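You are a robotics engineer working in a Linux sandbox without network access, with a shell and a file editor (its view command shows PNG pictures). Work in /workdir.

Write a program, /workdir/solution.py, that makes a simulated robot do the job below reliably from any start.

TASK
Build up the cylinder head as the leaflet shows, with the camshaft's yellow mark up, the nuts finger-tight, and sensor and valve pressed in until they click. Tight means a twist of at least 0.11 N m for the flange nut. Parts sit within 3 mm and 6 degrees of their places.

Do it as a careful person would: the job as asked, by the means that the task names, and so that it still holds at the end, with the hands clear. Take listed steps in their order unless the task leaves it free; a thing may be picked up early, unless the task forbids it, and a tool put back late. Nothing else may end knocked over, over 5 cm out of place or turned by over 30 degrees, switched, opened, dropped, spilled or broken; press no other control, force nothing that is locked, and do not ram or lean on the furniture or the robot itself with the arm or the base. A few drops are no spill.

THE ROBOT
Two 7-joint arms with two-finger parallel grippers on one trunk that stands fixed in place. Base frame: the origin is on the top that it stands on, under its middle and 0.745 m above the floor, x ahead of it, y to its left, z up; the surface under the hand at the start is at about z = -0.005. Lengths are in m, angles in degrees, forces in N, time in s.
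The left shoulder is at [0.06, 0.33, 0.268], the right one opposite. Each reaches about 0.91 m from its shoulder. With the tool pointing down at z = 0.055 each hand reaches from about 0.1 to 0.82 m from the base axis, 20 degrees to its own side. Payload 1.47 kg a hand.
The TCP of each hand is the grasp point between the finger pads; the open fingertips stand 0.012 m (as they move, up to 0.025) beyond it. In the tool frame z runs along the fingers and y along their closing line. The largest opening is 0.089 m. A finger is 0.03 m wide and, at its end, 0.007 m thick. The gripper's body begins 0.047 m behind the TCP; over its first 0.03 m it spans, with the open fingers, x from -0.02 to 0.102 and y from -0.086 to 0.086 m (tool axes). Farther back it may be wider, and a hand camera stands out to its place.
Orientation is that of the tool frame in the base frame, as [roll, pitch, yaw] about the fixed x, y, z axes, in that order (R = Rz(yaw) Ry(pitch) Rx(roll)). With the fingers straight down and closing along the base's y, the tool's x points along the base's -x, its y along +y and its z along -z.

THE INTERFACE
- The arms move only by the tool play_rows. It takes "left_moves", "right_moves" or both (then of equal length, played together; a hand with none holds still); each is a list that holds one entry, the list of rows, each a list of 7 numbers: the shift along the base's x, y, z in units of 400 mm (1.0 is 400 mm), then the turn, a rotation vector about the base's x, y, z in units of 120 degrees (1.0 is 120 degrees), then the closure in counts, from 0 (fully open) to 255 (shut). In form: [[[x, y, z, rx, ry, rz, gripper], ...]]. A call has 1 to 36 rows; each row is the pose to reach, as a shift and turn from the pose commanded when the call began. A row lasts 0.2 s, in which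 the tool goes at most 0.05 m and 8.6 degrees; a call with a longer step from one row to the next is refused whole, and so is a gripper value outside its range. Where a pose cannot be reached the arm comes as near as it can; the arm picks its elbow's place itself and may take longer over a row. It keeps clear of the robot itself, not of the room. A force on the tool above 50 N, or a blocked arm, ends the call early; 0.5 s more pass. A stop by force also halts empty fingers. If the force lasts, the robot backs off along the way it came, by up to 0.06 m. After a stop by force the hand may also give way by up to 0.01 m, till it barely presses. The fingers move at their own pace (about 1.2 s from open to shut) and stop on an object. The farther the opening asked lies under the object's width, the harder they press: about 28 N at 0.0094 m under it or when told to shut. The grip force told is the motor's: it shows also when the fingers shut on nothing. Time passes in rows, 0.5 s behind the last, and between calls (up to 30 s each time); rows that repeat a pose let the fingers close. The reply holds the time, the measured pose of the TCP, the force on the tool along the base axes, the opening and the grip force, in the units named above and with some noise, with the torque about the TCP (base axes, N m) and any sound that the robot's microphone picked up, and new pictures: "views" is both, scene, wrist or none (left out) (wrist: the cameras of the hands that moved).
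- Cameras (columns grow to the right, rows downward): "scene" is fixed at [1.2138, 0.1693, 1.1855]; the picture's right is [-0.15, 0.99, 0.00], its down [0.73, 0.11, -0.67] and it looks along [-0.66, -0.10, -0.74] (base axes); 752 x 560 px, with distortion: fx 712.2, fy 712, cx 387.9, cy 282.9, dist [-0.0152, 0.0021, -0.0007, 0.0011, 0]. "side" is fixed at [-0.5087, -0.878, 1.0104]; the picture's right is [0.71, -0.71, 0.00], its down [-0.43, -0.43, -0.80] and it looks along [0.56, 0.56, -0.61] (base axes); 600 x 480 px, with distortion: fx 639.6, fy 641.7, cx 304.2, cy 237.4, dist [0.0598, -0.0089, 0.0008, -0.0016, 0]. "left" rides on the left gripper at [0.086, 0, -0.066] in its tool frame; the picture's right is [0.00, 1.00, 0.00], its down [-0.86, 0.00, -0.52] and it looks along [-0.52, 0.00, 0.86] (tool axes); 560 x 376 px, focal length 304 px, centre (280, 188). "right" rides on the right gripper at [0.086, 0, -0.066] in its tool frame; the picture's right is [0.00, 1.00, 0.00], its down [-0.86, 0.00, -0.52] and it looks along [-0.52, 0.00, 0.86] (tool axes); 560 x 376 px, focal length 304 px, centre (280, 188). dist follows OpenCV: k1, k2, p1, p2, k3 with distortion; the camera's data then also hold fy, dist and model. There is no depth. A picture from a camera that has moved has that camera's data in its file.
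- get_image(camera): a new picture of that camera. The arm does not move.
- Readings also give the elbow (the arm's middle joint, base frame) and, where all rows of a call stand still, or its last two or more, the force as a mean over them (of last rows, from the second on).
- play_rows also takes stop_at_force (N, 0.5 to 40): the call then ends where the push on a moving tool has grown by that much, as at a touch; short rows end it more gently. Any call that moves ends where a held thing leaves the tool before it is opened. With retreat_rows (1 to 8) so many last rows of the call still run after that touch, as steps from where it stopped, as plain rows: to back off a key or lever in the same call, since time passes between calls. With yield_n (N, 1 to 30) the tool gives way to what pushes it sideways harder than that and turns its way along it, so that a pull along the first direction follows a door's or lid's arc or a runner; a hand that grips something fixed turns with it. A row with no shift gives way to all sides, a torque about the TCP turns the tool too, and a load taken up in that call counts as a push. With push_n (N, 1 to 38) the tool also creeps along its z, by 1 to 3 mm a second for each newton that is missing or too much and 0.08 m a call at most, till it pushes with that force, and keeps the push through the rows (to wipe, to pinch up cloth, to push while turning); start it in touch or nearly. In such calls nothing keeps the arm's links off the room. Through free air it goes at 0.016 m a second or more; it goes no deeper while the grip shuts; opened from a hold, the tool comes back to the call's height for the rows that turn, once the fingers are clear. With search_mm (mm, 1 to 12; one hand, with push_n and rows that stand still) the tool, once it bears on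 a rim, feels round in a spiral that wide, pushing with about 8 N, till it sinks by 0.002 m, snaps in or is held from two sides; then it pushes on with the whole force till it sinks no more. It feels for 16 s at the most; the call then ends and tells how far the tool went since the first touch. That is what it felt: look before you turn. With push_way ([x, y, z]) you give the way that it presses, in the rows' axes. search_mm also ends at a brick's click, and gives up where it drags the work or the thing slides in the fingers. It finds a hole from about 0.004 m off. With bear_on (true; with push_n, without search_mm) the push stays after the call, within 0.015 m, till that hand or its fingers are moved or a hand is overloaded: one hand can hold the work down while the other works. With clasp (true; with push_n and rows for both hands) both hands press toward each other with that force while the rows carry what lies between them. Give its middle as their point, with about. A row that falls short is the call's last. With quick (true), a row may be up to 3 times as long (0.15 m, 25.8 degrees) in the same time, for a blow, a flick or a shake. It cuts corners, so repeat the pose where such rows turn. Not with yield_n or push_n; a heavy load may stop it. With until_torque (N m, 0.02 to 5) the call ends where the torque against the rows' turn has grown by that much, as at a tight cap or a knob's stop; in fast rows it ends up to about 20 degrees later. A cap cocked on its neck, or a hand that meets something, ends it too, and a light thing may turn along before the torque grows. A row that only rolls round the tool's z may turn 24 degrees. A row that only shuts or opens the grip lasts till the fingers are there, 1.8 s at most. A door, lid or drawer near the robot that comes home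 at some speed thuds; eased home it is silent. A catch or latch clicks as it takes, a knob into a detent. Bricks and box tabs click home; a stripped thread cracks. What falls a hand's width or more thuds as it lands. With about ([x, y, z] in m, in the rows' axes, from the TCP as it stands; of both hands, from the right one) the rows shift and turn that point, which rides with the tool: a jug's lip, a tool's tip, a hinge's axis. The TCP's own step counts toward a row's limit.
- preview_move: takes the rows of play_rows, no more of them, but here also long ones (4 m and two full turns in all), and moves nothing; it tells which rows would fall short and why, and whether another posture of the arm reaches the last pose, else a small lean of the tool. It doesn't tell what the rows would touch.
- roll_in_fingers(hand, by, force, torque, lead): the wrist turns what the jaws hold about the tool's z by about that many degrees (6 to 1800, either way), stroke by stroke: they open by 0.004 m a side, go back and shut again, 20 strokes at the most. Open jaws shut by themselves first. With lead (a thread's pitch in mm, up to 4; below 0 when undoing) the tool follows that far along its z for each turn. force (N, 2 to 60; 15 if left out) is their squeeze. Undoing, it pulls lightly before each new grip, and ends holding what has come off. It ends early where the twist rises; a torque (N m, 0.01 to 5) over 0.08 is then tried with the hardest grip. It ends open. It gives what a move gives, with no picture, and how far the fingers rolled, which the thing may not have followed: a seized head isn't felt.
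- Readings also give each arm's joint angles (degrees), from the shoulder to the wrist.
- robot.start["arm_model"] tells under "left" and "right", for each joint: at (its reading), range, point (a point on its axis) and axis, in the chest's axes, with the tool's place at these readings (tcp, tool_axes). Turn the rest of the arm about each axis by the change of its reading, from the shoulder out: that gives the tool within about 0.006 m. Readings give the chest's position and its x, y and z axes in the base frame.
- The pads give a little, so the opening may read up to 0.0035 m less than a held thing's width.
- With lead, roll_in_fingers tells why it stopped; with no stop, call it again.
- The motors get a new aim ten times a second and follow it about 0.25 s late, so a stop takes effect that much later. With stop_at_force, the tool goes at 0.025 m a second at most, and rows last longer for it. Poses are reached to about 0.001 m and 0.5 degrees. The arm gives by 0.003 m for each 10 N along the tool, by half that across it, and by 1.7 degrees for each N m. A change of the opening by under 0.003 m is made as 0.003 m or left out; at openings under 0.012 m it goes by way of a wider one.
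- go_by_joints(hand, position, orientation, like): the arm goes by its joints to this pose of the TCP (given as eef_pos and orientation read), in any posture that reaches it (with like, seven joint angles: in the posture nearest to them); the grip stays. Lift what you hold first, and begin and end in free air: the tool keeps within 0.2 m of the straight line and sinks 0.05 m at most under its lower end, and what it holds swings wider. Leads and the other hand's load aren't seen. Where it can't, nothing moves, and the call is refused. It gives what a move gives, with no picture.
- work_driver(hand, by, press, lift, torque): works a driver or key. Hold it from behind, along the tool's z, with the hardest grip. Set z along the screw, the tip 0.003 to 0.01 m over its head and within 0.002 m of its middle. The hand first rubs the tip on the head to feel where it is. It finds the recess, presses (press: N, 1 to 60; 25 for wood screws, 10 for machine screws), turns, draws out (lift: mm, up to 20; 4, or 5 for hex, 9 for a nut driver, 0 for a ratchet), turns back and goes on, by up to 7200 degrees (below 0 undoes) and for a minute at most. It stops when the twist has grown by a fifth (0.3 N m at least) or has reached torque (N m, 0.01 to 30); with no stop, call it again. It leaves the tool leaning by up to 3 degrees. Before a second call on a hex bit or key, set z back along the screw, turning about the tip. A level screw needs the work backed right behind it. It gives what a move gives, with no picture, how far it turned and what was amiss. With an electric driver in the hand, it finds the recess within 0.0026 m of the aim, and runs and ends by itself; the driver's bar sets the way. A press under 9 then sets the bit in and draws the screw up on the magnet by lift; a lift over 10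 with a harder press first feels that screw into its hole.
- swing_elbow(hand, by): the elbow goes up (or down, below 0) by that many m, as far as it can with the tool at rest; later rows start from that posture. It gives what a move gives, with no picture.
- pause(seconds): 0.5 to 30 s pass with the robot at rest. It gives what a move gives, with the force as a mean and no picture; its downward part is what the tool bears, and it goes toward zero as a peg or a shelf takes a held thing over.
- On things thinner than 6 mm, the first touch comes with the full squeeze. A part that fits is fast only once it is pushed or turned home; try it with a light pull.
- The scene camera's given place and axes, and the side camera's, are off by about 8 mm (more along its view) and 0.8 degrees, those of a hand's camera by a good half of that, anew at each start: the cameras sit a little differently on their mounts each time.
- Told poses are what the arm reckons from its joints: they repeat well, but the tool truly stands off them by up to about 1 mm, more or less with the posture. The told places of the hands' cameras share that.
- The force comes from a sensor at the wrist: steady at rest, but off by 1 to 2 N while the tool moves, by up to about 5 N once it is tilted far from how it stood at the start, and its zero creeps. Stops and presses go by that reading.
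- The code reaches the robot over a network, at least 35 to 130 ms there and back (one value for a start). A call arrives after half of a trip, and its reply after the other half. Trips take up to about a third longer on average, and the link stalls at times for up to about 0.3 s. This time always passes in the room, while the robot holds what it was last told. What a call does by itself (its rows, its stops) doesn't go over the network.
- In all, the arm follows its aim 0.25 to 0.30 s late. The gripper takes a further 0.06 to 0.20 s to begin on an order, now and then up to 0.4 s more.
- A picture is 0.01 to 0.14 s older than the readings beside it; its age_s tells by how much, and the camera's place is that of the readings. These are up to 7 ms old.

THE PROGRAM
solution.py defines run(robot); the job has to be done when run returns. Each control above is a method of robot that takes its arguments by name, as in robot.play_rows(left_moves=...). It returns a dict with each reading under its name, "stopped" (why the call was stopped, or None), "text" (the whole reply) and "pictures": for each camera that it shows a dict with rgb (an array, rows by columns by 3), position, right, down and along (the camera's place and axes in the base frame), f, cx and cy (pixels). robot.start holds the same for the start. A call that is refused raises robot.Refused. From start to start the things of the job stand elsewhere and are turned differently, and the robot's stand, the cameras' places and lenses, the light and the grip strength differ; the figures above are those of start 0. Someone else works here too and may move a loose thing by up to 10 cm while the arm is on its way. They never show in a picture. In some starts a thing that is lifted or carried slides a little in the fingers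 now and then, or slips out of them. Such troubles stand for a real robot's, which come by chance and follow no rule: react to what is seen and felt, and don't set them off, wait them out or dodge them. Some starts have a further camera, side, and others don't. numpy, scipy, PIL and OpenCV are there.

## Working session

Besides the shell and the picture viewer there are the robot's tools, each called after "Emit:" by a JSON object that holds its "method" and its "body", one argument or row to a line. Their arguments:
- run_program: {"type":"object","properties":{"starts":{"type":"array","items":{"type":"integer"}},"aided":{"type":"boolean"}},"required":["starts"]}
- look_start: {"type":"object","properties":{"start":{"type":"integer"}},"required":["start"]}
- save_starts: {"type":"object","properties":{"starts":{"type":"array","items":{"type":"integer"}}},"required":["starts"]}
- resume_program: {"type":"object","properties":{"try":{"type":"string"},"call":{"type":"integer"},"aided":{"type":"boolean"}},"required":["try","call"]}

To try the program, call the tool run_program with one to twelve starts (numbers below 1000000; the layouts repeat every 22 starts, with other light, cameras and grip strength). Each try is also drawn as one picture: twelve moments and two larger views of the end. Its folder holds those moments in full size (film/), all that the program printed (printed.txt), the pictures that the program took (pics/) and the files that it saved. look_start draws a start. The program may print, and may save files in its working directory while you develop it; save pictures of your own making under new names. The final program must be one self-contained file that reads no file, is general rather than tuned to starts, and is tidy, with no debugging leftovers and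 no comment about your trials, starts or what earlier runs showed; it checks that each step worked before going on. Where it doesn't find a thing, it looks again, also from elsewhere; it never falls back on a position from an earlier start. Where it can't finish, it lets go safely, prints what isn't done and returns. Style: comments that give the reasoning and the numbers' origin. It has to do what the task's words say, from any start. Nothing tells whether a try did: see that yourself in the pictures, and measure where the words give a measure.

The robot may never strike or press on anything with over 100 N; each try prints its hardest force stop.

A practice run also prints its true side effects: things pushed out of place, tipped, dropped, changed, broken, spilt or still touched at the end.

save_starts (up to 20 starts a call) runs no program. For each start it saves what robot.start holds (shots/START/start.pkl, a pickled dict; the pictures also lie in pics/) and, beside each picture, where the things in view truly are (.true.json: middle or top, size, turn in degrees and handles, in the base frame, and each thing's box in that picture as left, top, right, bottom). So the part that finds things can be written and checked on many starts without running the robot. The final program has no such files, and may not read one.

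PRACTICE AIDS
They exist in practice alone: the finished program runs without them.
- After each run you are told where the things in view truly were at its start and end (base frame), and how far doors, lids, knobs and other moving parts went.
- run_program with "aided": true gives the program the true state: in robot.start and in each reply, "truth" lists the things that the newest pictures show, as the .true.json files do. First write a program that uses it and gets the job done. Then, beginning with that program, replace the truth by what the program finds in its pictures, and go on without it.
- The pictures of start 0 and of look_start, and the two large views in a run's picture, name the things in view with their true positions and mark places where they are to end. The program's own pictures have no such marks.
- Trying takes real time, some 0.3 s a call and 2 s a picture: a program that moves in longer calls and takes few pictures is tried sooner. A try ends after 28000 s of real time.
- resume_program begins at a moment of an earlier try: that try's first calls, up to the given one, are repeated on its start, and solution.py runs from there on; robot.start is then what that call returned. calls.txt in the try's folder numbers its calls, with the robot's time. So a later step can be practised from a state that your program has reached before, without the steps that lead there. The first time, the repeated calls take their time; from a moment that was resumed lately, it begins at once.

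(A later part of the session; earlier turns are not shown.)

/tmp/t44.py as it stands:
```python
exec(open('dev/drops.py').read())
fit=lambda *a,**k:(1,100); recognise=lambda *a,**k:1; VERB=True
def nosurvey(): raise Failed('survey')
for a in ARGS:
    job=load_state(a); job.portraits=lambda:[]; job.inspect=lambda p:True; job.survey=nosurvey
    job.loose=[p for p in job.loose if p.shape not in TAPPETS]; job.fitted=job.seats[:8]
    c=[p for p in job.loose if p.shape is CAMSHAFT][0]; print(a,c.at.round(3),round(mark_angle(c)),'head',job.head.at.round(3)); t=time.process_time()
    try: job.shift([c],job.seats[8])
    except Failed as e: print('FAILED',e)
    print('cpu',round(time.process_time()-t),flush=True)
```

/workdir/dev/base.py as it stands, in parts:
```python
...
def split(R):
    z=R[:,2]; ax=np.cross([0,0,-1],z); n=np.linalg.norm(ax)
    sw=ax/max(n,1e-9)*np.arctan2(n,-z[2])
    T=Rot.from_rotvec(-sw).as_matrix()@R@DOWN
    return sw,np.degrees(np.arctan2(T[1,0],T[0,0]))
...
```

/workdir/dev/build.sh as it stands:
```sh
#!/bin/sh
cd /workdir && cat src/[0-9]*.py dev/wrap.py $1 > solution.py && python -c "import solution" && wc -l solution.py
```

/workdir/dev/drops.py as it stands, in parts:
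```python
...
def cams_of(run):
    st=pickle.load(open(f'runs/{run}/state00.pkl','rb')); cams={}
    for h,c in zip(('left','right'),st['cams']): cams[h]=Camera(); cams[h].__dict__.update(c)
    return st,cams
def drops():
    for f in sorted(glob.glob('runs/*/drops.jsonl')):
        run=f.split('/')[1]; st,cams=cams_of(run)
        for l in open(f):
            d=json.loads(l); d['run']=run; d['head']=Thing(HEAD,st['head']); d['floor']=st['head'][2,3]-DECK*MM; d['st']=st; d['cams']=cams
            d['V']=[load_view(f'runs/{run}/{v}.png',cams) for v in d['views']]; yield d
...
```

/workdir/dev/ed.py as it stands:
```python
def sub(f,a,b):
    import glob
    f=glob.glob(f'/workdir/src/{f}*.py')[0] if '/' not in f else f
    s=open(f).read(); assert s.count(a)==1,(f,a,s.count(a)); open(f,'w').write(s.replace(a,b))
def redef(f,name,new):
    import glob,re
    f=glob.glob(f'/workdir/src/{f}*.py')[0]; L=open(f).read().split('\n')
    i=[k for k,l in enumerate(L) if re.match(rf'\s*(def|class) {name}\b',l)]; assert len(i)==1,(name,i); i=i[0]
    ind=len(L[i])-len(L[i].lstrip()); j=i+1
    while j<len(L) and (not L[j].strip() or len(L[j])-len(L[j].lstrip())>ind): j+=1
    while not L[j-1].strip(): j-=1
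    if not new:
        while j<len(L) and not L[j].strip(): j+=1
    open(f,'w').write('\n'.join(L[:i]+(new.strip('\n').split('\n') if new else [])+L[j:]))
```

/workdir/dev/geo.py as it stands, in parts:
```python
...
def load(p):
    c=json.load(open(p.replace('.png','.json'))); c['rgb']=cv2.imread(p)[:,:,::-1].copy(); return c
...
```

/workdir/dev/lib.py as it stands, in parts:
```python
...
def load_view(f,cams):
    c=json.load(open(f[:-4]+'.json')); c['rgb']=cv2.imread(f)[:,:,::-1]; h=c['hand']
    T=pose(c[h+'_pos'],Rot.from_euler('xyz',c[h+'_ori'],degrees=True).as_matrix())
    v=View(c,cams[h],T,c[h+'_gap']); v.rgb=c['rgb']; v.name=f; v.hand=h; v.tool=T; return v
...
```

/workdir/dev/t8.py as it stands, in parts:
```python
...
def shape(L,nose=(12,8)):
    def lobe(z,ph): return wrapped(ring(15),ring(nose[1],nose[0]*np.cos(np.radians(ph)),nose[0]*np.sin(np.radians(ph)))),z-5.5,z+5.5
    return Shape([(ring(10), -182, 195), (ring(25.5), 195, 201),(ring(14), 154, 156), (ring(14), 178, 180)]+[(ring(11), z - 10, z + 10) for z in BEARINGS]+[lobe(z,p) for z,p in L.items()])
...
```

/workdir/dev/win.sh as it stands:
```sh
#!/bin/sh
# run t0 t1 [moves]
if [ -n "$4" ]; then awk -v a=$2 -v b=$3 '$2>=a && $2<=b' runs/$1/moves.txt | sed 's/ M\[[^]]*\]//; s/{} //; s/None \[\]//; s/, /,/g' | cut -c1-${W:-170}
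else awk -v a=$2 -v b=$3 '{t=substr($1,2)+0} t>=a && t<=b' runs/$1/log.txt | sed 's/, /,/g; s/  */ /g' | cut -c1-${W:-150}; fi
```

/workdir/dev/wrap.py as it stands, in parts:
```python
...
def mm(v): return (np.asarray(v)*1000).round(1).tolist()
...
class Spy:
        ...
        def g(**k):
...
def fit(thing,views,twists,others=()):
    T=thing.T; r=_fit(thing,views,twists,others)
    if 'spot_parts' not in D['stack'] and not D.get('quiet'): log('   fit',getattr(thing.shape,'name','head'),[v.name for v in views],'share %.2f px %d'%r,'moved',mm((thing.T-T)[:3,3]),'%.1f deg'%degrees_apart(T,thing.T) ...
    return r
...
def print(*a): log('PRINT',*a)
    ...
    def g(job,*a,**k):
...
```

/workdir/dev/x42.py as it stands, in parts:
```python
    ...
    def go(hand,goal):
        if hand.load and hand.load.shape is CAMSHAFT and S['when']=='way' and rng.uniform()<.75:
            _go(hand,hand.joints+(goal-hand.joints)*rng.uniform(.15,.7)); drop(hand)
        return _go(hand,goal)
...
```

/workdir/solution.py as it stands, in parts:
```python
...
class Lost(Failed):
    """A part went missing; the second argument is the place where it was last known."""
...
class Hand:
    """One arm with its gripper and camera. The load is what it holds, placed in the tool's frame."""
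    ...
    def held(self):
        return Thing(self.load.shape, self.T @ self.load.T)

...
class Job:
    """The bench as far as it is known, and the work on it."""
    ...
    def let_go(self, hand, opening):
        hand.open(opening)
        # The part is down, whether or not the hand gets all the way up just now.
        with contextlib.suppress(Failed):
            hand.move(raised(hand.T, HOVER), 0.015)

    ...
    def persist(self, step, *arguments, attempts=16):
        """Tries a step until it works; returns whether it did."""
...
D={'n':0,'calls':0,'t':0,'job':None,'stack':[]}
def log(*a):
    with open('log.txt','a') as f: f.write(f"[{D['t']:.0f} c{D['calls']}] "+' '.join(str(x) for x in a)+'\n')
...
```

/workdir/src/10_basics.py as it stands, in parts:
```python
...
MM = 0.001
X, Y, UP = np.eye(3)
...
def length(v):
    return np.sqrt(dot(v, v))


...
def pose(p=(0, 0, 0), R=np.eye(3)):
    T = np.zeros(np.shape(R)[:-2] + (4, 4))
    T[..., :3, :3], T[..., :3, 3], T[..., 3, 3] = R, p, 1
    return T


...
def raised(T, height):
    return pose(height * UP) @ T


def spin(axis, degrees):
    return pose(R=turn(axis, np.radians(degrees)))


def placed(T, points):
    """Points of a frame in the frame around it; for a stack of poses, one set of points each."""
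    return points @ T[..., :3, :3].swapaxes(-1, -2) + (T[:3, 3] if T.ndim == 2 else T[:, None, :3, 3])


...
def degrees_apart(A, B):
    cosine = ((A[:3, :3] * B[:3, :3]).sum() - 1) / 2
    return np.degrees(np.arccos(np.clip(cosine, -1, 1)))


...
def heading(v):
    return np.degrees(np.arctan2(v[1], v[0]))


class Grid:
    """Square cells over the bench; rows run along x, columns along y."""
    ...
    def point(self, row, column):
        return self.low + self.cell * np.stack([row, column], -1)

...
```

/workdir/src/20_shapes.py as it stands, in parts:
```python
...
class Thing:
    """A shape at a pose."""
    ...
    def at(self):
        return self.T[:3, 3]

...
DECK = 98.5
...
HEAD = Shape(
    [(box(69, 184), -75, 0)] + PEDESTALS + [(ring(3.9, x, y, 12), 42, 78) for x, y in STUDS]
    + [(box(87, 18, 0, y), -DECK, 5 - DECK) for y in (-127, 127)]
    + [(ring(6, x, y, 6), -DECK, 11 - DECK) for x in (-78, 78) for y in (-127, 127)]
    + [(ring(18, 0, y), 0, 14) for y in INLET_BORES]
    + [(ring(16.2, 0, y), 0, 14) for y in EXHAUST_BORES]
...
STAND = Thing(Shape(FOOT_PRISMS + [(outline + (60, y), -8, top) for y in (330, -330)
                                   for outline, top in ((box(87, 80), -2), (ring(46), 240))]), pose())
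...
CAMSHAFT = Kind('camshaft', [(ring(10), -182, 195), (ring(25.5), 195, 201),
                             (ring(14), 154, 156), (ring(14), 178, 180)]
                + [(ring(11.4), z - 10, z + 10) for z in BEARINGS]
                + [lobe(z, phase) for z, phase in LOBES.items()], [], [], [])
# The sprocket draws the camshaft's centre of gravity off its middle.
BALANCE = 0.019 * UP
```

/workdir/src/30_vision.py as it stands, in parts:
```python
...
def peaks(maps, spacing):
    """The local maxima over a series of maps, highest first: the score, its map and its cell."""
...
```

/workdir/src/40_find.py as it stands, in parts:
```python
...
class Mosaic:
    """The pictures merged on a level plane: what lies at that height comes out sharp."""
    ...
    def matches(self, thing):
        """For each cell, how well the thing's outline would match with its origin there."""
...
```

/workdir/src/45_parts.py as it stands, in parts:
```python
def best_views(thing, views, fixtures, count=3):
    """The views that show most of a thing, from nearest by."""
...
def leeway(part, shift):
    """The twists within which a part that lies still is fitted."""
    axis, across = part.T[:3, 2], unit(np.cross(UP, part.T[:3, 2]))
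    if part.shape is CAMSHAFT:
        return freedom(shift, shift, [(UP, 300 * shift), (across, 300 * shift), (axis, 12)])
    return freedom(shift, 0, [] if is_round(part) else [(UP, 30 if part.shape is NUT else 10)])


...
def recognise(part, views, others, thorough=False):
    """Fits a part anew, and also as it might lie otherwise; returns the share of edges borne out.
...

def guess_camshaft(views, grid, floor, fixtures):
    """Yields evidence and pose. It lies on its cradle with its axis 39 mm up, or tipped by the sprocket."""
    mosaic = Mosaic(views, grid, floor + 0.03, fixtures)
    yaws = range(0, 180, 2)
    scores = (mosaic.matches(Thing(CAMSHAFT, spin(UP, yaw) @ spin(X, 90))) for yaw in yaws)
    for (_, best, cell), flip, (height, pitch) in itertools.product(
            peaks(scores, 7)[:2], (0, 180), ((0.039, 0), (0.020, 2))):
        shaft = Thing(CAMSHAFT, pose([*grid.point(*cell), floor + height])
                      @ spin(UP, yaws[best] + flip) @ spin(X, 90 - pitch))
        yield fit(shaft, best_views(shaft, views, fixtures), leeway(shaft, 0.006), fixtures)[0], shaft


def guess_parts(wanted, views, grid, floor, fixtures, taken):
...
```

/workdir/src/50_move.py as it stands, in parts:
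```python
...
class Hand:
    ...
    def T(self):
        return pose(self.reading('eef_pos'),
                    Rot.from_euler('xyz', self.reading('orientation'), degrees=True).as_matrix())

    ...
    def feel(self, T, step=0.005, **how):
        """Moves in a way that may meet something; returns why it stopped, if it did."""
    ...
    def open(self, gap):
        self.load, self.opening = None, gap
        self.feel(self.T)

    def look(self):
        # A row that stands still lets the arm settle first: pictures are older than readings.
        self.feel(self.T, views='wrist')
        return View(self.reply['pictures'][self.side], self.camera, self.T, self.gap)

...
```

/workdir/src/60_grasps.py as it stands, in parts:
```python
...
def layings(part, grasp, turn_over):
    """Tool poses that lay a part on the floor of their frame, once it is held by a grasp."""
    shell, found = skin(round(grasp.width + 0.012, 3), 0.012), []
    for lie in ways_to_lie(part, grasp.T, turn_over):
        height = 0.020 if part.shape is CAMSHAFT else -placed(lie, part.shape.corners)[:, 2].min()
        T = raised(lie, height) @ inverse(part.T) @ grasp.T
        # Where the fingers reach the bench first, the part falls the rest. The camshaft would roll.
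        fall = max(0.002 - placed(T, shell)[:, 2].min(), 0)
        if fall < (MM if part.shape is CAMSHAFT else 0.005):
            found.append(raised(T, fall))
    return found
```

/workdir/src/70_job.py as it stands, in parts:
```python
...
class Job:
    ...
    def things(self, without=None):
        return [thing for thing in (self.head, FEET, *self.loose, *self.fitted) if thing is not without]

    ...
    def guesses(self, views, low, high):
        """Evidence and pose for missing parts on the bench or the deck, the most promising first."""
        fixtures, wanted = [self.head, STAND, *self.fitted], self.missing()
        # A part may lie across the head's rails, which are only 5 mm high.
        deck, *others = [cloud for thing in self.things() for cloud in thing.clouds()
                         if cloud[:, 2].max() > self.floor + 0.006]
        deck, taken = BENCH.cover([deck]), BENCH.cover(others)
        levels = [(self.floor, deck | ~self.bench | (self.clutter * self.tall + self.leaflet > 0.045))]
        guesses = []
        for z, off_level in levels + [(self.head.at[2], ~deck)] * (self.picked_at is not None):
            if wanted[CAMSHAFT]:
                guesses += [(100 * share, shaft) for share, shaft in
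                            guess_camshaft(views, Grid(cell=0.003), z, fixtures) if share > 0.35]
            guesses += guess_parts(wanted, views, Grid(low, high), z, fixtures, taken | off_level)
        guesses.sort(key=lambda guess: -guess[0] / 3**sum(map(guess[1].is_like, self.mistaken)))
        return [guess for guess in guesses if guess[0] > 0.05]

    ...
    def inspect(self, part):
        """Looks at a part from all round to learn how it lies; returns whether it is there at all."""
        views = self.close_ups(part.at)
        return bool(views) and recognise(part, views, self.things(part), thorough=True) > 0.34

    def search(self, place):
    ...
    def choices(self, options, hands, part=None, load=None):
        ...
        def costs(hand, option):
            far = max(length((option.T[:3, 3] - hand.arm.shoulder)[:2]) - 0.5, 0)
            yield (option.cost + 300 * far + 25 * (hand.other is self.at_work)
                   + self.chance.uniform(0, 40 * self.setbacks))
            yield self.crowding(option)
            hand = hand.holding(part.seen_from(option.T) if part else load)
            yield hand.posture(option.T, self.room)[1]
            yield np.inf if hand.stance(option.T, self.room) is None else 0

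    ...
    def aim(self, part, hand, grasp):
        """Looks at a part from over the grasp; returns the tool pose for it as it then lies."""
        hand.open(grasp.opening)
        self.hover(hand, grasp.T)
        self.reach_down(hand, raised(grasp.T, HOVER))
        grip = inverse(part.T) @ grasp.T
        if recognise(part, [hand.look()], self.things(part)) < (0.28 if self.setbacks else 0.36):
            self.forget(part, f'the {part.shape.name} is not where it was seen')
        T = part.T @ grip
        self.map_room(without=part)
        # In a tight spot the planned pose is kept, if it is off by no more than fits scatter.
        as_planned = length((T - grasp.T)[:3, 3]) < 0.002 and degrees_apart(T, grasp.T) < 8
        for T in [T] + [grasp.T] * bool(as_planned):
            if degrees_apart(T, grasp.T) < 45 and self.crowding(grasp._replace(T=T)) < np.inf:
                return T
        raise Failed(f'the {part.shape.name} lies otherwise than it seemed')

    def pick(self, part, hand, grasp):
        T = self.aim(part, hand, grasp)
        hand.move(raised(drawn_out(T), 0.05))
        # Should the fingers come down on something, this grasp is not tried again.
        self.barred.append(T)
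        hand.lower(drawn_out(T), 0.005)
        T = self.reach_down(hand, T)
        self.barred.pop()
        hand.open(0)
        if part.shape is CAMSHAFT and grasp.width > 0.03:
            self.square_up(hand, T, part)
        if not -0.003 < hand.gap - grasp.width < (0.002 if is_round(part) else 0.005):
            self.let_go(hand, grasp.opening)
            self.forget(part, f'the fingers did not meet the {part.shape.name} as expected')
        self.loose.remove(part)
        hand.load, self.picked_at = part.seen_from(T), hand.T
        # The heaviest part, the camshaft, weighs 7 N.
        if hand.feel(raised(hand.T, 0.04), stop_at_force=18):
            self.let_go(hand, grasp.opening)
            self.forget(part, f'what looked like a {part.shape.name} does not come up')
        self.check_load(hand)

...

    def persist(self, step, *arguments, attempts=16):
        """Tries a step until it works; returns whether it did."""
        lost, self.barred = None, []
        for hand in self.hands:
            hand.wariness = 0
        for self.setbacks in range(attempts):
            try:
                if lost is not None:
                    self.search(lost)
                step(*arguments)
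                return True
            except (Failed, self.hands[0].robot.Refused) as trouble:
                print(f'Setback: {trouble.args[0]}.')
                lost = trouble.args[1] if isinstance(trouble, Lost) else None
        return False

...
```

View /workdir/v/m.png

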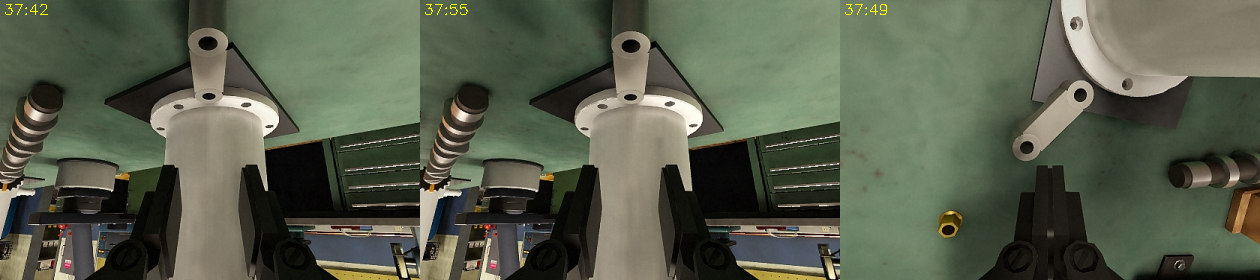

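```bash
cd /workdir && sh dev/win.sh 040_start59 1739 1830 | cut -c1-160; sed -n 60,110p dev/wrap.py | cut -c1-260; grep -n "^11[3-9] \|c11[3-9]\]" runs/042_start37/moves.txt | cut -c1-250; head -3 runs/042_start37/moves.txt | cut -c1-250
```

```text
[1739 c811] STATE 11 cpu 233
[1739 c811] install bearing cap [361.1,-233.2,149.7]
[1739 c811] pick bearing cap [151.8,-383.6,9.2] right yaw -33 lean -39 w 18.0 open 30.0
[1759 c818] recognise bearing cap v170 tilt 0 true ([-1.1,0.5,-0.2],0) share 0.64 moved [0.2,0.1,0.0] 0.4 deg 
[1770 c826] fit bearing cap ['v171'] share 0.47 px 279 moved [2.5,-0.7,-1.6] 5.5 deg
[1770 c826] gap 0.018
[1770 c826] lay_down [272.0,-556.9,27.3] yaw 57 lean -39
[1776 c829] play_rows {'stop_at_force': 5} z 44.0 F [0.7,0.1,0.5] stopped in row 5 (right hand): the force on the tool changed by as muc
[1777 c830] play_rows {'stop_at_force': 5} z 44.0 F [0.7,0.0,0.1] stopped in row 3 (right hand): the force on the tool changed by as muc
[1779 c832] PRINT Setback: the place to lay the part down is not free.
[1779 c832] install bearing cap [361.1,-233.2,149.7]
[1779 c832] lay_down [273.6,-560.2,27.3] yaw -2 lean -39
[1784 c835] play_rows {'stop_at_force': 5} z 43.9 F [0.7,0.3,0.7] stopped in row 5 (right hand): the force on the tool changed by as muc
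[1786 c836] play_rows {'stop_at_force': 5} z 43.9 F [0.9,0.0,0.3] stopped in row 3 (right hand): the force on the tool changed by as muc
[1788 c838] PRINT Setback: the place to lay the part down is not free.
[1788 c838] install bearing cap [361.1,-233.2,149.7]
[1788 c838] lay_down [273.2,-558.3,27.3] yaw 28 lean -39
[1793 c841] play_rows {'stop_at_force': 5} z 44.0 F [0.9,0.2,0.5] stopped in row 5 (right hand): the force on the tool changed by as muc
[1794 c842] play_rows {'stop_at_force': 5} z 44.0 F [0.7,0.3,0.2] stopped in row 3 (right hand): the force on the tool changed by as muc
[1796 c844] PRINT Setback: the place to lay the part down is not free.
[1796 c844] install bearing cap [361.1,-233.2,149.7]
[1796 c844] lay_down [273.6,-560.2,27.3] yaw -2 lean -39
[1800 c847] play_rows {'stop_at_force': 5} z 43.6 F [0.8,0.5,0.8] stopped in row 5 (right hand): the force on the tool changed by as muc
[1801 c848] play_rows {'stop_at_force': 5} z 43.6 F [0.9,0.2,0.3] stopped in row 3 (right hand): the force on the tool changed by as muc
[1803 c850] PRINT Setback: the place to lay the part down is not free.
[1803 c850] install bearing cap [361.1,-233.2,149.7]
[1803 c850] lay_down [272.0,-556.9,27.3] yaw 58 lean -39
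[1806 c851] OTHER POSTURE [-26.0,-2.0,0.0,157.0,-57.0,48.0,-36.0] [-11.0,-3.0,-15.0,157.0,-58.0,49.0,-35.0]
[1808 c853] play_rows {'stop_at_force': 5} z 43.6 F [0.8,-0.4,0.2] stopped in row 5 (right hand): the force on the tool changed by as muc
[1809 c854] play_rows {'stop_at_force': 5} z 43.6 F [0.5,-0.2,0.2] stopped in row 3 (right hand): the force on the tool changed by as muc
[1811 c856] PRINT Setback: the place to lay the part down is not free.
[1811 c856] install bearing cap [361.1,-233.2,149.7]
[1811 c856] lay_down [266.4,-559.8,27.3] yaw 178 lean -39
[1820 c860] play_rows {'stop_at_force': 5} z 43.7 F [-0.2,0.1,1.2] stopped in row 14 (right hand): the force on the tool changed by as mu
[1822 c861] play_rows {'stop_at_force': 5} z 43.7 F [0.3,0.3,0.5] stopped in row 3 (right hand): the force on the tool changed by as muc
[1824 c863] PRINT Setback: the place to lay the part down is not free.
[1824 c863] PRINT GAVE UP bearing cap
[1824 c863] install flange nut [334.5,-66.6,168.7]
[1824 c863] lay_down [272.0,-556.9,27.3] yaw 58 lean -39
        D['job']=job; D['stack']=D['stack']+[name]
        if describe: log(name,describe(job,*a))
        try: r=f(job,*a,**k)
        except Failed as e:
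            raise
        finally: D['stack']=D['stack'][:-1]
        if after: after(job,r,*a)
        return r
    setattr(Job,name,g)
def ypr(T): return f"yaw {heading(np.cross(UP,T[:3,1])):.0f} lean {np.degrees(np.arccos(min(1,-T[2,2])))*np.sign(T[2,0]+1e-6):.0f}"
def dump(job,*a): pickle.dump(state(job),open(f"state{len(job.fitted):02d}.pkl",'wb')); log('STATE',len(job.fitted),'cpu',round(time.process_time()))
trace('begin',None,dump); trace('install',lambda j,s:f'{s.shape.name} {mm(s.at)}',dump)
trace('survey',lambda j:''); trace('search',lambda j,p:mm(p)); trace('spot_parts',None,lambda j,r,*a:log('missing',{k.name:v for k,v in j.missing().items()},'odd',[(p.shape.name,mm(p.at),round(p.T[2,2],1)) for p in j.loose if not lies_right(p)]))
trace('pick',lambda j,p,h,g:f'{p.shape.name} {mm(p.at)} {h.side} {ypr(g.T)} w {mm(g.width)} open {mm(g.opening)}',lambda j,r,p,h,g:log('   gap',h.gap))
trace('lay_down',lambda j,h,T:f'{mm(T[:3,3])} {ypr(T)}')
trace('bring',None,lambda j,T,s,h:log('   brought',ypr(T),'off',mm((h.T-T)[:3,3]),'J',h.joints.round().tolist()))
_cp,_tu=changed_place,tumbled
def on_head(): return [(t['name'][:8],mm(t['centre']),t['tilt']) for t in D.get('truth') or [] if t['centre'][2]>.08 and all(math.dist(t['centre'],s.at)>.004 for s in D['job'].fitted) and t['name']!='camshaft']
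def changed_place(b,a,*r):
    p,s=_cp(b,a,*r); log('   CHANGE',*[v.name for v in b[:1]+a[:1]],len(b),len(a),mm(p),'score %.2f'%s,'true',on_head()); return p,s
def tumbled(kind,place,views,others):
    b=_tu(kind,place,views,others); log('   TUMBLED',kind.name,views[0].name,len(views),mm(b.part.at),'tilt %.0f'%np.degrees(np.arccos(b.part.T[2,2].clip(-1,1))),'share %.2f'%b.share); return b
for _n in('portraits','spot_on_head','check_load','tighten','click_home','check_camshaft','finish'): trace(_n)
def restore(robot,path):
    st=pickle.load(open('/workdir/runs/'+path,'rb')); n=int(re.search(r'start(\d+)',path)[1])
    if 'arm_model' not in robot.start:
        s0=pickle.load(open(f'/workdir/shots/{n%22}/start.pkl','rb')); robot.start={**s0,**robot.start}
    job=D['job']=Job(robot); job.head=Thing(HEAD,st['head']); job.clutter,job.bench,job.tall=st['clutter'],st['bench'],st['tall']; set_leaflet(job,st)
    job.loose=[Thing(KINDS[n],T) for n,T in st['loose']]; job.seats=[Thing(KINDS[n],T) for n,T in st['seats']]; job.fitted=[job.seats[k] for k in st['fitted']]
    for h,c,r in zip(job.hands,st['cams'],st['resting']):
        h.camera.__dict__.update(c); h.resting=r
        if h.side==st['at_work']: job.at_work=h
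    job.map_room(); return job
_run=run
def watchdog():
    import os,sys,threading
    main=threading.get_ident()
    def watch():
        t0=time.time(); calls,cpu=-1,0
        while True:
            threading.Event().wait(5)
            if D['calls']!=calls: calls,cpu=D['calls'],time.process_time()
            if time.process_time()-cpu>400 or time.time()-t0>6600:
                log('WATCHDOG',''.join(traceback.format_stack(sys._current_frames()[main])[-8:])); os._exit(3)
    threading.Thread(target=watch,daemon=True).start()
def run(robot):
    watchdog()
    try: _run(Spy(robot))
    except Exception: log('CRASH',traceback.format_exc())
    log('END cpu',round(time.process_time()))
113:114 256.1 play_rows right {'stop_at_force': 5} p[157.5, -387.6, 26.7] o[-180.0, 40.4, -33.1] F[0.2, -0.6, 0.3] M[0.06, -0.01, -0.03] g0.03 J[-24, -4, -8, 165, 0, 59, 1] None []
114:115 256.9 play_rows right {} p[157.5, -387.5, 26.9] o[-179.9, 39.9, -32.5] F[0.1, -0.5, 0.3] M[0.05, -0.02, -0.03] g0.03 J[-24, -5, -8, 166, 0, 59, 1] None []
115:116 258.1 play_rows right {} p[157.3, -387.6, 27.7] o[180.0, 39.8, -32.6] F[0.2, -0.8, 0.2] M[0.05, -0.02, -0.04] g0.0181 J[-24, -5, -8, 166, 0, 59, 1] None []
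116:118 259.9 play_rows right {'stop_at_force': 18} p[157.7, -387.7, 42.8] o[180.0, 39.5, -32.6] F[0.2, -0.4, -0.5] M[0.05, 0.01, -0.02] g0.0181 J[-24, -9, -8, 166, -1, 63, 2] stopped in row 6 (right hand): the force on the tool changed by as much as
117:119 261.1 play_rows right {} p[157.6, -387.6, 42.8] o[180.0, 39.5, -32.6] F[0.2, -0.4, 0.1] M[0.05, 0.01, -0.02] g0.0304 J[-24, -9, -8, 166, -1, 63, 2] None []
1 2.9 go_by_joints left {} p[244.0, 694.2, 380.8] o[180.0, 0.0, -2.0] F[-0.4, 0.1, 0.0] M[0.0, -0.05, 0.0] g0.0887 J[-63, -13, -1, 105, 0, 88, -65] None []
2 5.4 go_by_joints left {} p[-284.6, 489.5, 418.4] o[-180.0, -0.3, 155.0] F[0.2, -0.2, -0.2] M[0.02, 0.03, 0.0] g0.0887 J[-150, -17, -4, 103, -1, 94, 1] None []
3 9.5 go_by_joints right {} p[-88.9, -645.1, 412.8] o[177.1, 0.4, -73.4] F[0.1, 0.1, 0.2] M[-0.01, 0.01, 0.0] g0.0887 J[-103, -24, -8, 110, -6, 93, -37] None []
```

```bash
cd /workdir && grep -B1 -A1 "stop_at_force': 18" runs/042_start37/moves.txt | sed -n 5,8p | cut -c1-330;  grep -B1 -A1 "stop_at_force': 18" runs/040_start59/moves.txt | grep "^82[0-9] " | cut -c1-200; grep "stop_at_force': 18.*stopped" runs/04*/moves.txt | grep -v "left the tool\|the held\|g0.00" | cut -c6-250 | head; grep -h "does not come up" runs/0*/log.txt | wc -l; ls runs/042_start37/film | head -20
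```

```text
170 371.8 play_rows right {} p[157.2, -388.3, 26.8] o[-180.0, 40.6, -34.7] F[0.3, -0.7, 0.6] M[0.08, 0.0, -0.04] g0.0181 J[-27, -4, -6, 165, 1, 59, 1] None []
172 373.6 play_rows right {'stop_at_force': 18} p[157.0, -388.3, 42.1] o[179.9, 39.9, -34.6] F[0.1, -0.5, -0.2] M[0.06, -0.02, -0.04] g0.0181 J[-27, -9, -6, 166, 0, 63, 2] stopped in row 6 (right hand): the force on the tool changed by as much as was asked; the commanded pose now lies on the row's line, as far along as the tool 
173 374.8 play_rows right {} p[157.1, -388.4, 41.9] o[-179.5, 40.4, -34.2] F[0.3, -0.5, 0.4] M[0.05, 0.0, -0.02] g0.0304 J[-27, -8, -6, 165, 0, 63, 1] None []
--
042_start37/moves.txt:118 259.9 play_rows right {'stop_at_force': 18} p[157.7, -387.7, 42.8] o[180.0, 39.5, -32.6] F[0.2, -0.4, -0.5] M[0.05, 0.01, -0.02] g0.0181 J[-24, -9, -8, 166, -1, 63, 2] stopped in row 6 (right hand): the force on the too
042_start37/moves.txt:172 373.6 play_rows right {'stop_at_force': 18} p[157.0, -388.3, 42.1] o[179.9, 39.9, -34.6] F[0.1, -0.5, -0.2] M[0.06, -0.02, -0.04] g0.0181 J[-27, -9, -6, 166, 0, 63, 2] stopped in row 6 (right hand): the force on the too
2
00_0s.png
01_32s.png
02_56s.png
03_97s.png
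04_142s.png
05_237s.png
06_291s.png
07_424s.png
08_627s.png
09_861s.png
10_956s.png
11_1063s.png
```

```bash
cd /workdir && cat > /tmp/e9.py <<'EOF'
exec(open('dev/ed.py').read())
sub('70',"""        # The heaviest part, the camshaft, weighs 7 N.
        if hand.feel(raised(hand.T, 0.04), stop_at_force=18):
""","""        # The heaviest part, the camshaft, weighs 7 N. One that only snags is free at the second go.
        if all(hand.feel(raised(self.picked_at, 0.04), stop_at_force=18) for _ in range(2)):
""")
sub('70',"""        return bool(views) and recognise(part, views, self.things(part), thorough=True) > 0.34
""","""        return bool(views) and self.refit(part, views, thorough=True) > 0.34

    def refit(self, part, views, thorough=False):
        share = recognise(part, views, self.things(part), thorough)
        # Pictures give the camshaft's height to 3 mm. Flat on the bench, it is known better.
        above = part.at[2] - self.floor - LYING
        part.T = raised(part.T, -above * (part.shape is CAMSHAFT and above < 0.003))
        return share
""")
sub('70',"""        if recognise(part, [hand.look()], self.things(part)) < (0.28 if self.setbacks else 0.36):
""","""        if self.refit(part, [hand.look()]) < (0.28 if self.setbacks else 0.36):
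""")
sub('70',"""length((T - grasp.T)[:3, 3]) < 0.002 and degrees_apart(T, grasp.T) < 8""","""length(placed(T - grasp.T, 0.02 * UP)) < 0.002 and degrees_apart(T, grasp.T) < 10""")
sub('20',"""# The sprocket draws the camshaft's centre of gravity off its middle.
BALANCE = 0.019 * UP
""","""# The camshaft's centre of gravity, and how high its middle is when it lies on the bench.
BALANCE, LYING = 0.019 * UP, 0.020
""")
sub('60',"height = 0.020 if part.shape","height = LYING if part.shape")
sub('70',"40 * self.setbacks))","40 * (self.setbacks % 6)))")
sub('70',"attempts=16","attempts=24")
redef('45','guess_camshaft','''
def guess_camshaft(views, grid, floor, fixtures):
    """Yields evidence and pose. It lies level on its cradle or the pedestals, or with one end down."""
    mosaic = Mosaic(views, grid, floor + 0.03, fixtures)
    yaws = range(0, 180, 2)
    scores = (mosaic.matches(Thing(CAMSHAFT, spin(UP, yaw) @ spin(X, 90))) for yaw in yaws)
    lies = [raised(spin(X, 90), height) for height in (0.039, 0.057)]
    lies += [raised(T, -placed(T, CAMSHAFT.corners)[:, 2].min()) for T in spin(X, np.arange(70, 110, 3))]
    for (_, best, cell), flip, lie in itertools.product(peaks(scores, 7)[:2], (0, 180), lies):
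        shaft = Thing(CAMSHAFT, pose([*grid.point(*cell), floor]) @ spin(UP, yaws[best] + flip) @ lie)
        yield fit(shaft, best_views(shaft, views, fixtures), leeway(shaft, 0.006), fixtures)[0], shaft
''')
EOF
python /tmp/e9.py; grep -n "def placed" -A4 src/10_basics.py; cat > /tmp/t47.py <<'EOF'
exec(open('dev/drops.py').read())
for a in ARGS:
    run,which=a.split(':'); run='042_start'+run; st,cams=cams_of(run); head=Thing(HEAD,st['head']); floor=head.at[2]-DECK*MM; V=[]; seen=False
    for f in sorted(glob.glob(f'runs/{run}/v*.json')):
        d=json.load(open(f)); ok=d['stack'][-1:]==[which] and (which=='survey' or not any(n=='camshaft' for n,_ in d['loose']))
        if ok: V.append(load_view(f[:-5]+'.png',cams))
        elif V: break
    t=time.process_time(); G=sorted(guess_camshaft(V,Grid(cell=.003),floor,[head,STAND]),key=lambda g:-g[0])
    print(a,len(V),'cpu %.0f'%(time.process_time()-t),[('%.2f'%s,*(p.at*1e3).round().astype(int).tolist(),round(heading(p.T[:3,2])),round(np.degrees(np.arcsin(p.T[2,2])),1).item()) for s,p in G[:4]],flush=True)
EOF
export OMP_NUM_THREADS=1; (timeout 250 python /tmp/t47.py 11:search 39:search 4:search 12:search > /tmp/a.txt 2>&1 &); timeout 250 python /tmp/t47.py 1:survey 39:survey 37:survey; sleep 3; cat /tmp/a.txt
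```

```text
86:def placed(T, points):
87-    """Points of a frame in the frame around it; for a stack of poses, one set of points each."""
88-    return points @ T[..., :3, :3].swapaxes(-1, -2) + (T[:3, 3] if T.ndim == 2 else T[:, None, :3, 3])
89-
90-
1:survey 34 cpu 10 [('0.53', 139, 84, 11, 86, 2.1), ('0.48', 139, 84, 10, 85, 2.8), ('0.41', 139, 84, 9, -94, -0.8), ('0.38', 143, 85, 14, -96, -3.0)]
39:survey 34 cpu 12 [('0.51', 200, 73, 37, 84, 0.5), ('0.48', 200, 74, 37, 84, -0.2), ('0.43', 200, 74, 37, 84, -0.8), ('0.41', 200, 73, 37, -96, -0.3)]
37:survey 34 cpu 10 [('0.60', 137, -77, 16, 103, 2.6), ('0.59', 137, -77, 15, 103, 2.2), ('0.54', 138, -77, 17, 104, 1.0), ('0.45', 137, -77, 14, -76, -0.3)]
11:search 4 cpu 11 [('0.56', 221, -71, 42, 93, 10.7), ('0.51', 221, -71, 42, 93, 10.1), ('0.47', 221, -71, 44, 92, 12.4), ('0.41', 222, -71, 45, -88, -12.3)]
39:search 4 cpu 11 [('0.52', 233, 72, 19, 87, 2.9), ('0.51', 233, 72, 19, 87, 1.6), ('0.50', 232, 72, 18, 87, 1.2), ('0.46', 232, 72, 19, -93, -1.7)]
4:search 4 cpu 11 [('0.56', 269, 32, 27, 84, 5.6), ('0.53', 269, 32, 26, 84, 5.2), ('0.51', 270, 32, 28, 84, 7.1), ('0.40', 269, 32, 27, -95, -4.8)]
```

```bash
cd /workdir && pkill -f t47.py; sed -i 's/; t=time.process_time()$/; t=time.process_time(); job.refit(c,[])/; s/try: job.shift(\[c\],job.seats\[8\])/try: print(job.persist(job.install,job.seats[8],attempts=2))/' /tmp/t44.py; export OMP_NUM_THREADS=1; (timeout 200 python -u /tmp/t44.py 042_start1/state00.pkl 042_start37/state00.pkl > /tmp/a.txt 2>&1 &); timeout 200 python -u /tmp/t44.py 042_start39/state02.pkl 042_start4/state02.pkl; cat /tmp/a.txt
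cat > dev/x43.py <<'EOF'

def _run(robot):
    job=D['job']=Job(robot); job.persist(job.begin,attempts=3)
    rng=np.random.default_rng(int(abs(job.head.at[0])*1e7)); S={'when':rng.choice(['lift','way'],p=[.45,.55]),'short':False}
    def drop(hand):
        log('INJECT',S['when'],hand.load.shape.name,mm(hand.held.at)); S['when']=None; at=hand.held.at; hand.open(hand.gap+.02); raise Lost('injected drop',at)
    _go,_cl,_call,_ti=Hand.go_by_joints,Job.check_load,Hand.call,Job.tighten
    def go(hand,goal):
        if hand.load and hand.load.shape is CAMSHAFT and S['when']=='lift': drop(hand)
        if hand.load and hand.load.shape is CAMSHAFT and S['when']=='way' and rng.uniform()<.75:
            _go(hand,hand.joints+(goal-hand.joints)*rng.uniform(.15,.7)); drop(hand)
        return _go(hand,goal)
    def cl(job,hand):
        _cl(job,hand)
        if S['when'] and 'bring' in D['stack'] and hand.load.shape is CAMSHAFT: drop(hand)
    def call(h,control,**k):
        r=_call(h,control,**k)
        if control=='roll_in_fingers' and S['short'] and h.gap>.012: raise StopIteration
        return r
    def ti(job,hand,T):
        try: _ti(job,hand,T)
        except StopIteration: job.let_go(hand,hand.gap)
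    Hand.go_by_joints,Job.check_load,Hand.call,Job.tighten=go,cl,call,ti
    for n,seat in enumerate(job.seats):
        S['short']=n>12
        if D['t']>2900: log('PRINT out of dev time at',n); break
        if not job.persist(job.install,seat,attempts=10): log('PRINT GAVE UP',seat.shape.name); break
    else: log('PRINT ALL DONE')
    job.persist(job.finish)
EOF
sh dev/build.sh dev/x43.py; sed -i 's/t0>6600/t0>4000/' solution.py
```

```text
042_start39/state02.pkl [0.231 0.072 0.015] -8 head [0.322 0.005 0.097]
  pick camshaft [0.231 0.072 0.018] right yaw -93 lean 40 open+ 7 crowd 26
  LAY camshaft [ 0.273 -0.453  0.035] yaw 30 lean -40
  pick camshaft [ 0.27  -0.44   0.019] right yaw -150 lean 8 open+ 12 crowd 0
  into yaw 89 lean 2 crowd 1 [  1.  11.  57. 123. -13.  53. -24.] cpu 15
True
cpu 14
042_start4/state02.pkl [0.27  0.032 0.028] -71 head [0.387 0.086 0.096]
  pick camshaft [0.27  0.032 0.028] right yaw 84 lean 35 open+ 12 crowd 29
  LAY camshaft [0.579 0.195 0.033] yaw -85 lean -35
  pick camshaft [0.59  0.2   0.018] left yaw -90 lean 1 open+ 12 crowd 0
  into yaw 89 lean 2 crowd 1 [ 27. -11.   3. 143.   3.  47. 117.] cpu 23
True
cpu 7
042_start1/state00.pkl [0.139 0.084 0.01 ] -6 head [0.373 0.067 0.091]
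  pick camshaft [0.139 0.084 0.012] right yaw 85 lean 6 open+ 7 crowd 154
  into yaw 84 lean 3 crowd 1 [ 52.  21.   4. 103.  -3.  58. -27.] cpu 3
True
cpu 2
042_start37/state00.pkl [ 0.137 -0.077  0.016] 1 head [ 0.358 -0.066  0.094]
  pick camshaft [ 0.137 -0.077  0.016] left yaw -76 lean 25 open+ 12 crowd 34
  LAY camshaft [0.517 0.076 0.031] yaw 90 lean 25
  pick camshaft [0.51  0.08  0.017] left yaw 90 lean 1 open+ 12 crowd 0
  into yaw -89 lean -2 crowd 1 [ 44.   3.   5. 129.   1.  47. -41.] cpu 8
True
cpu 5
2277 solution.py
```

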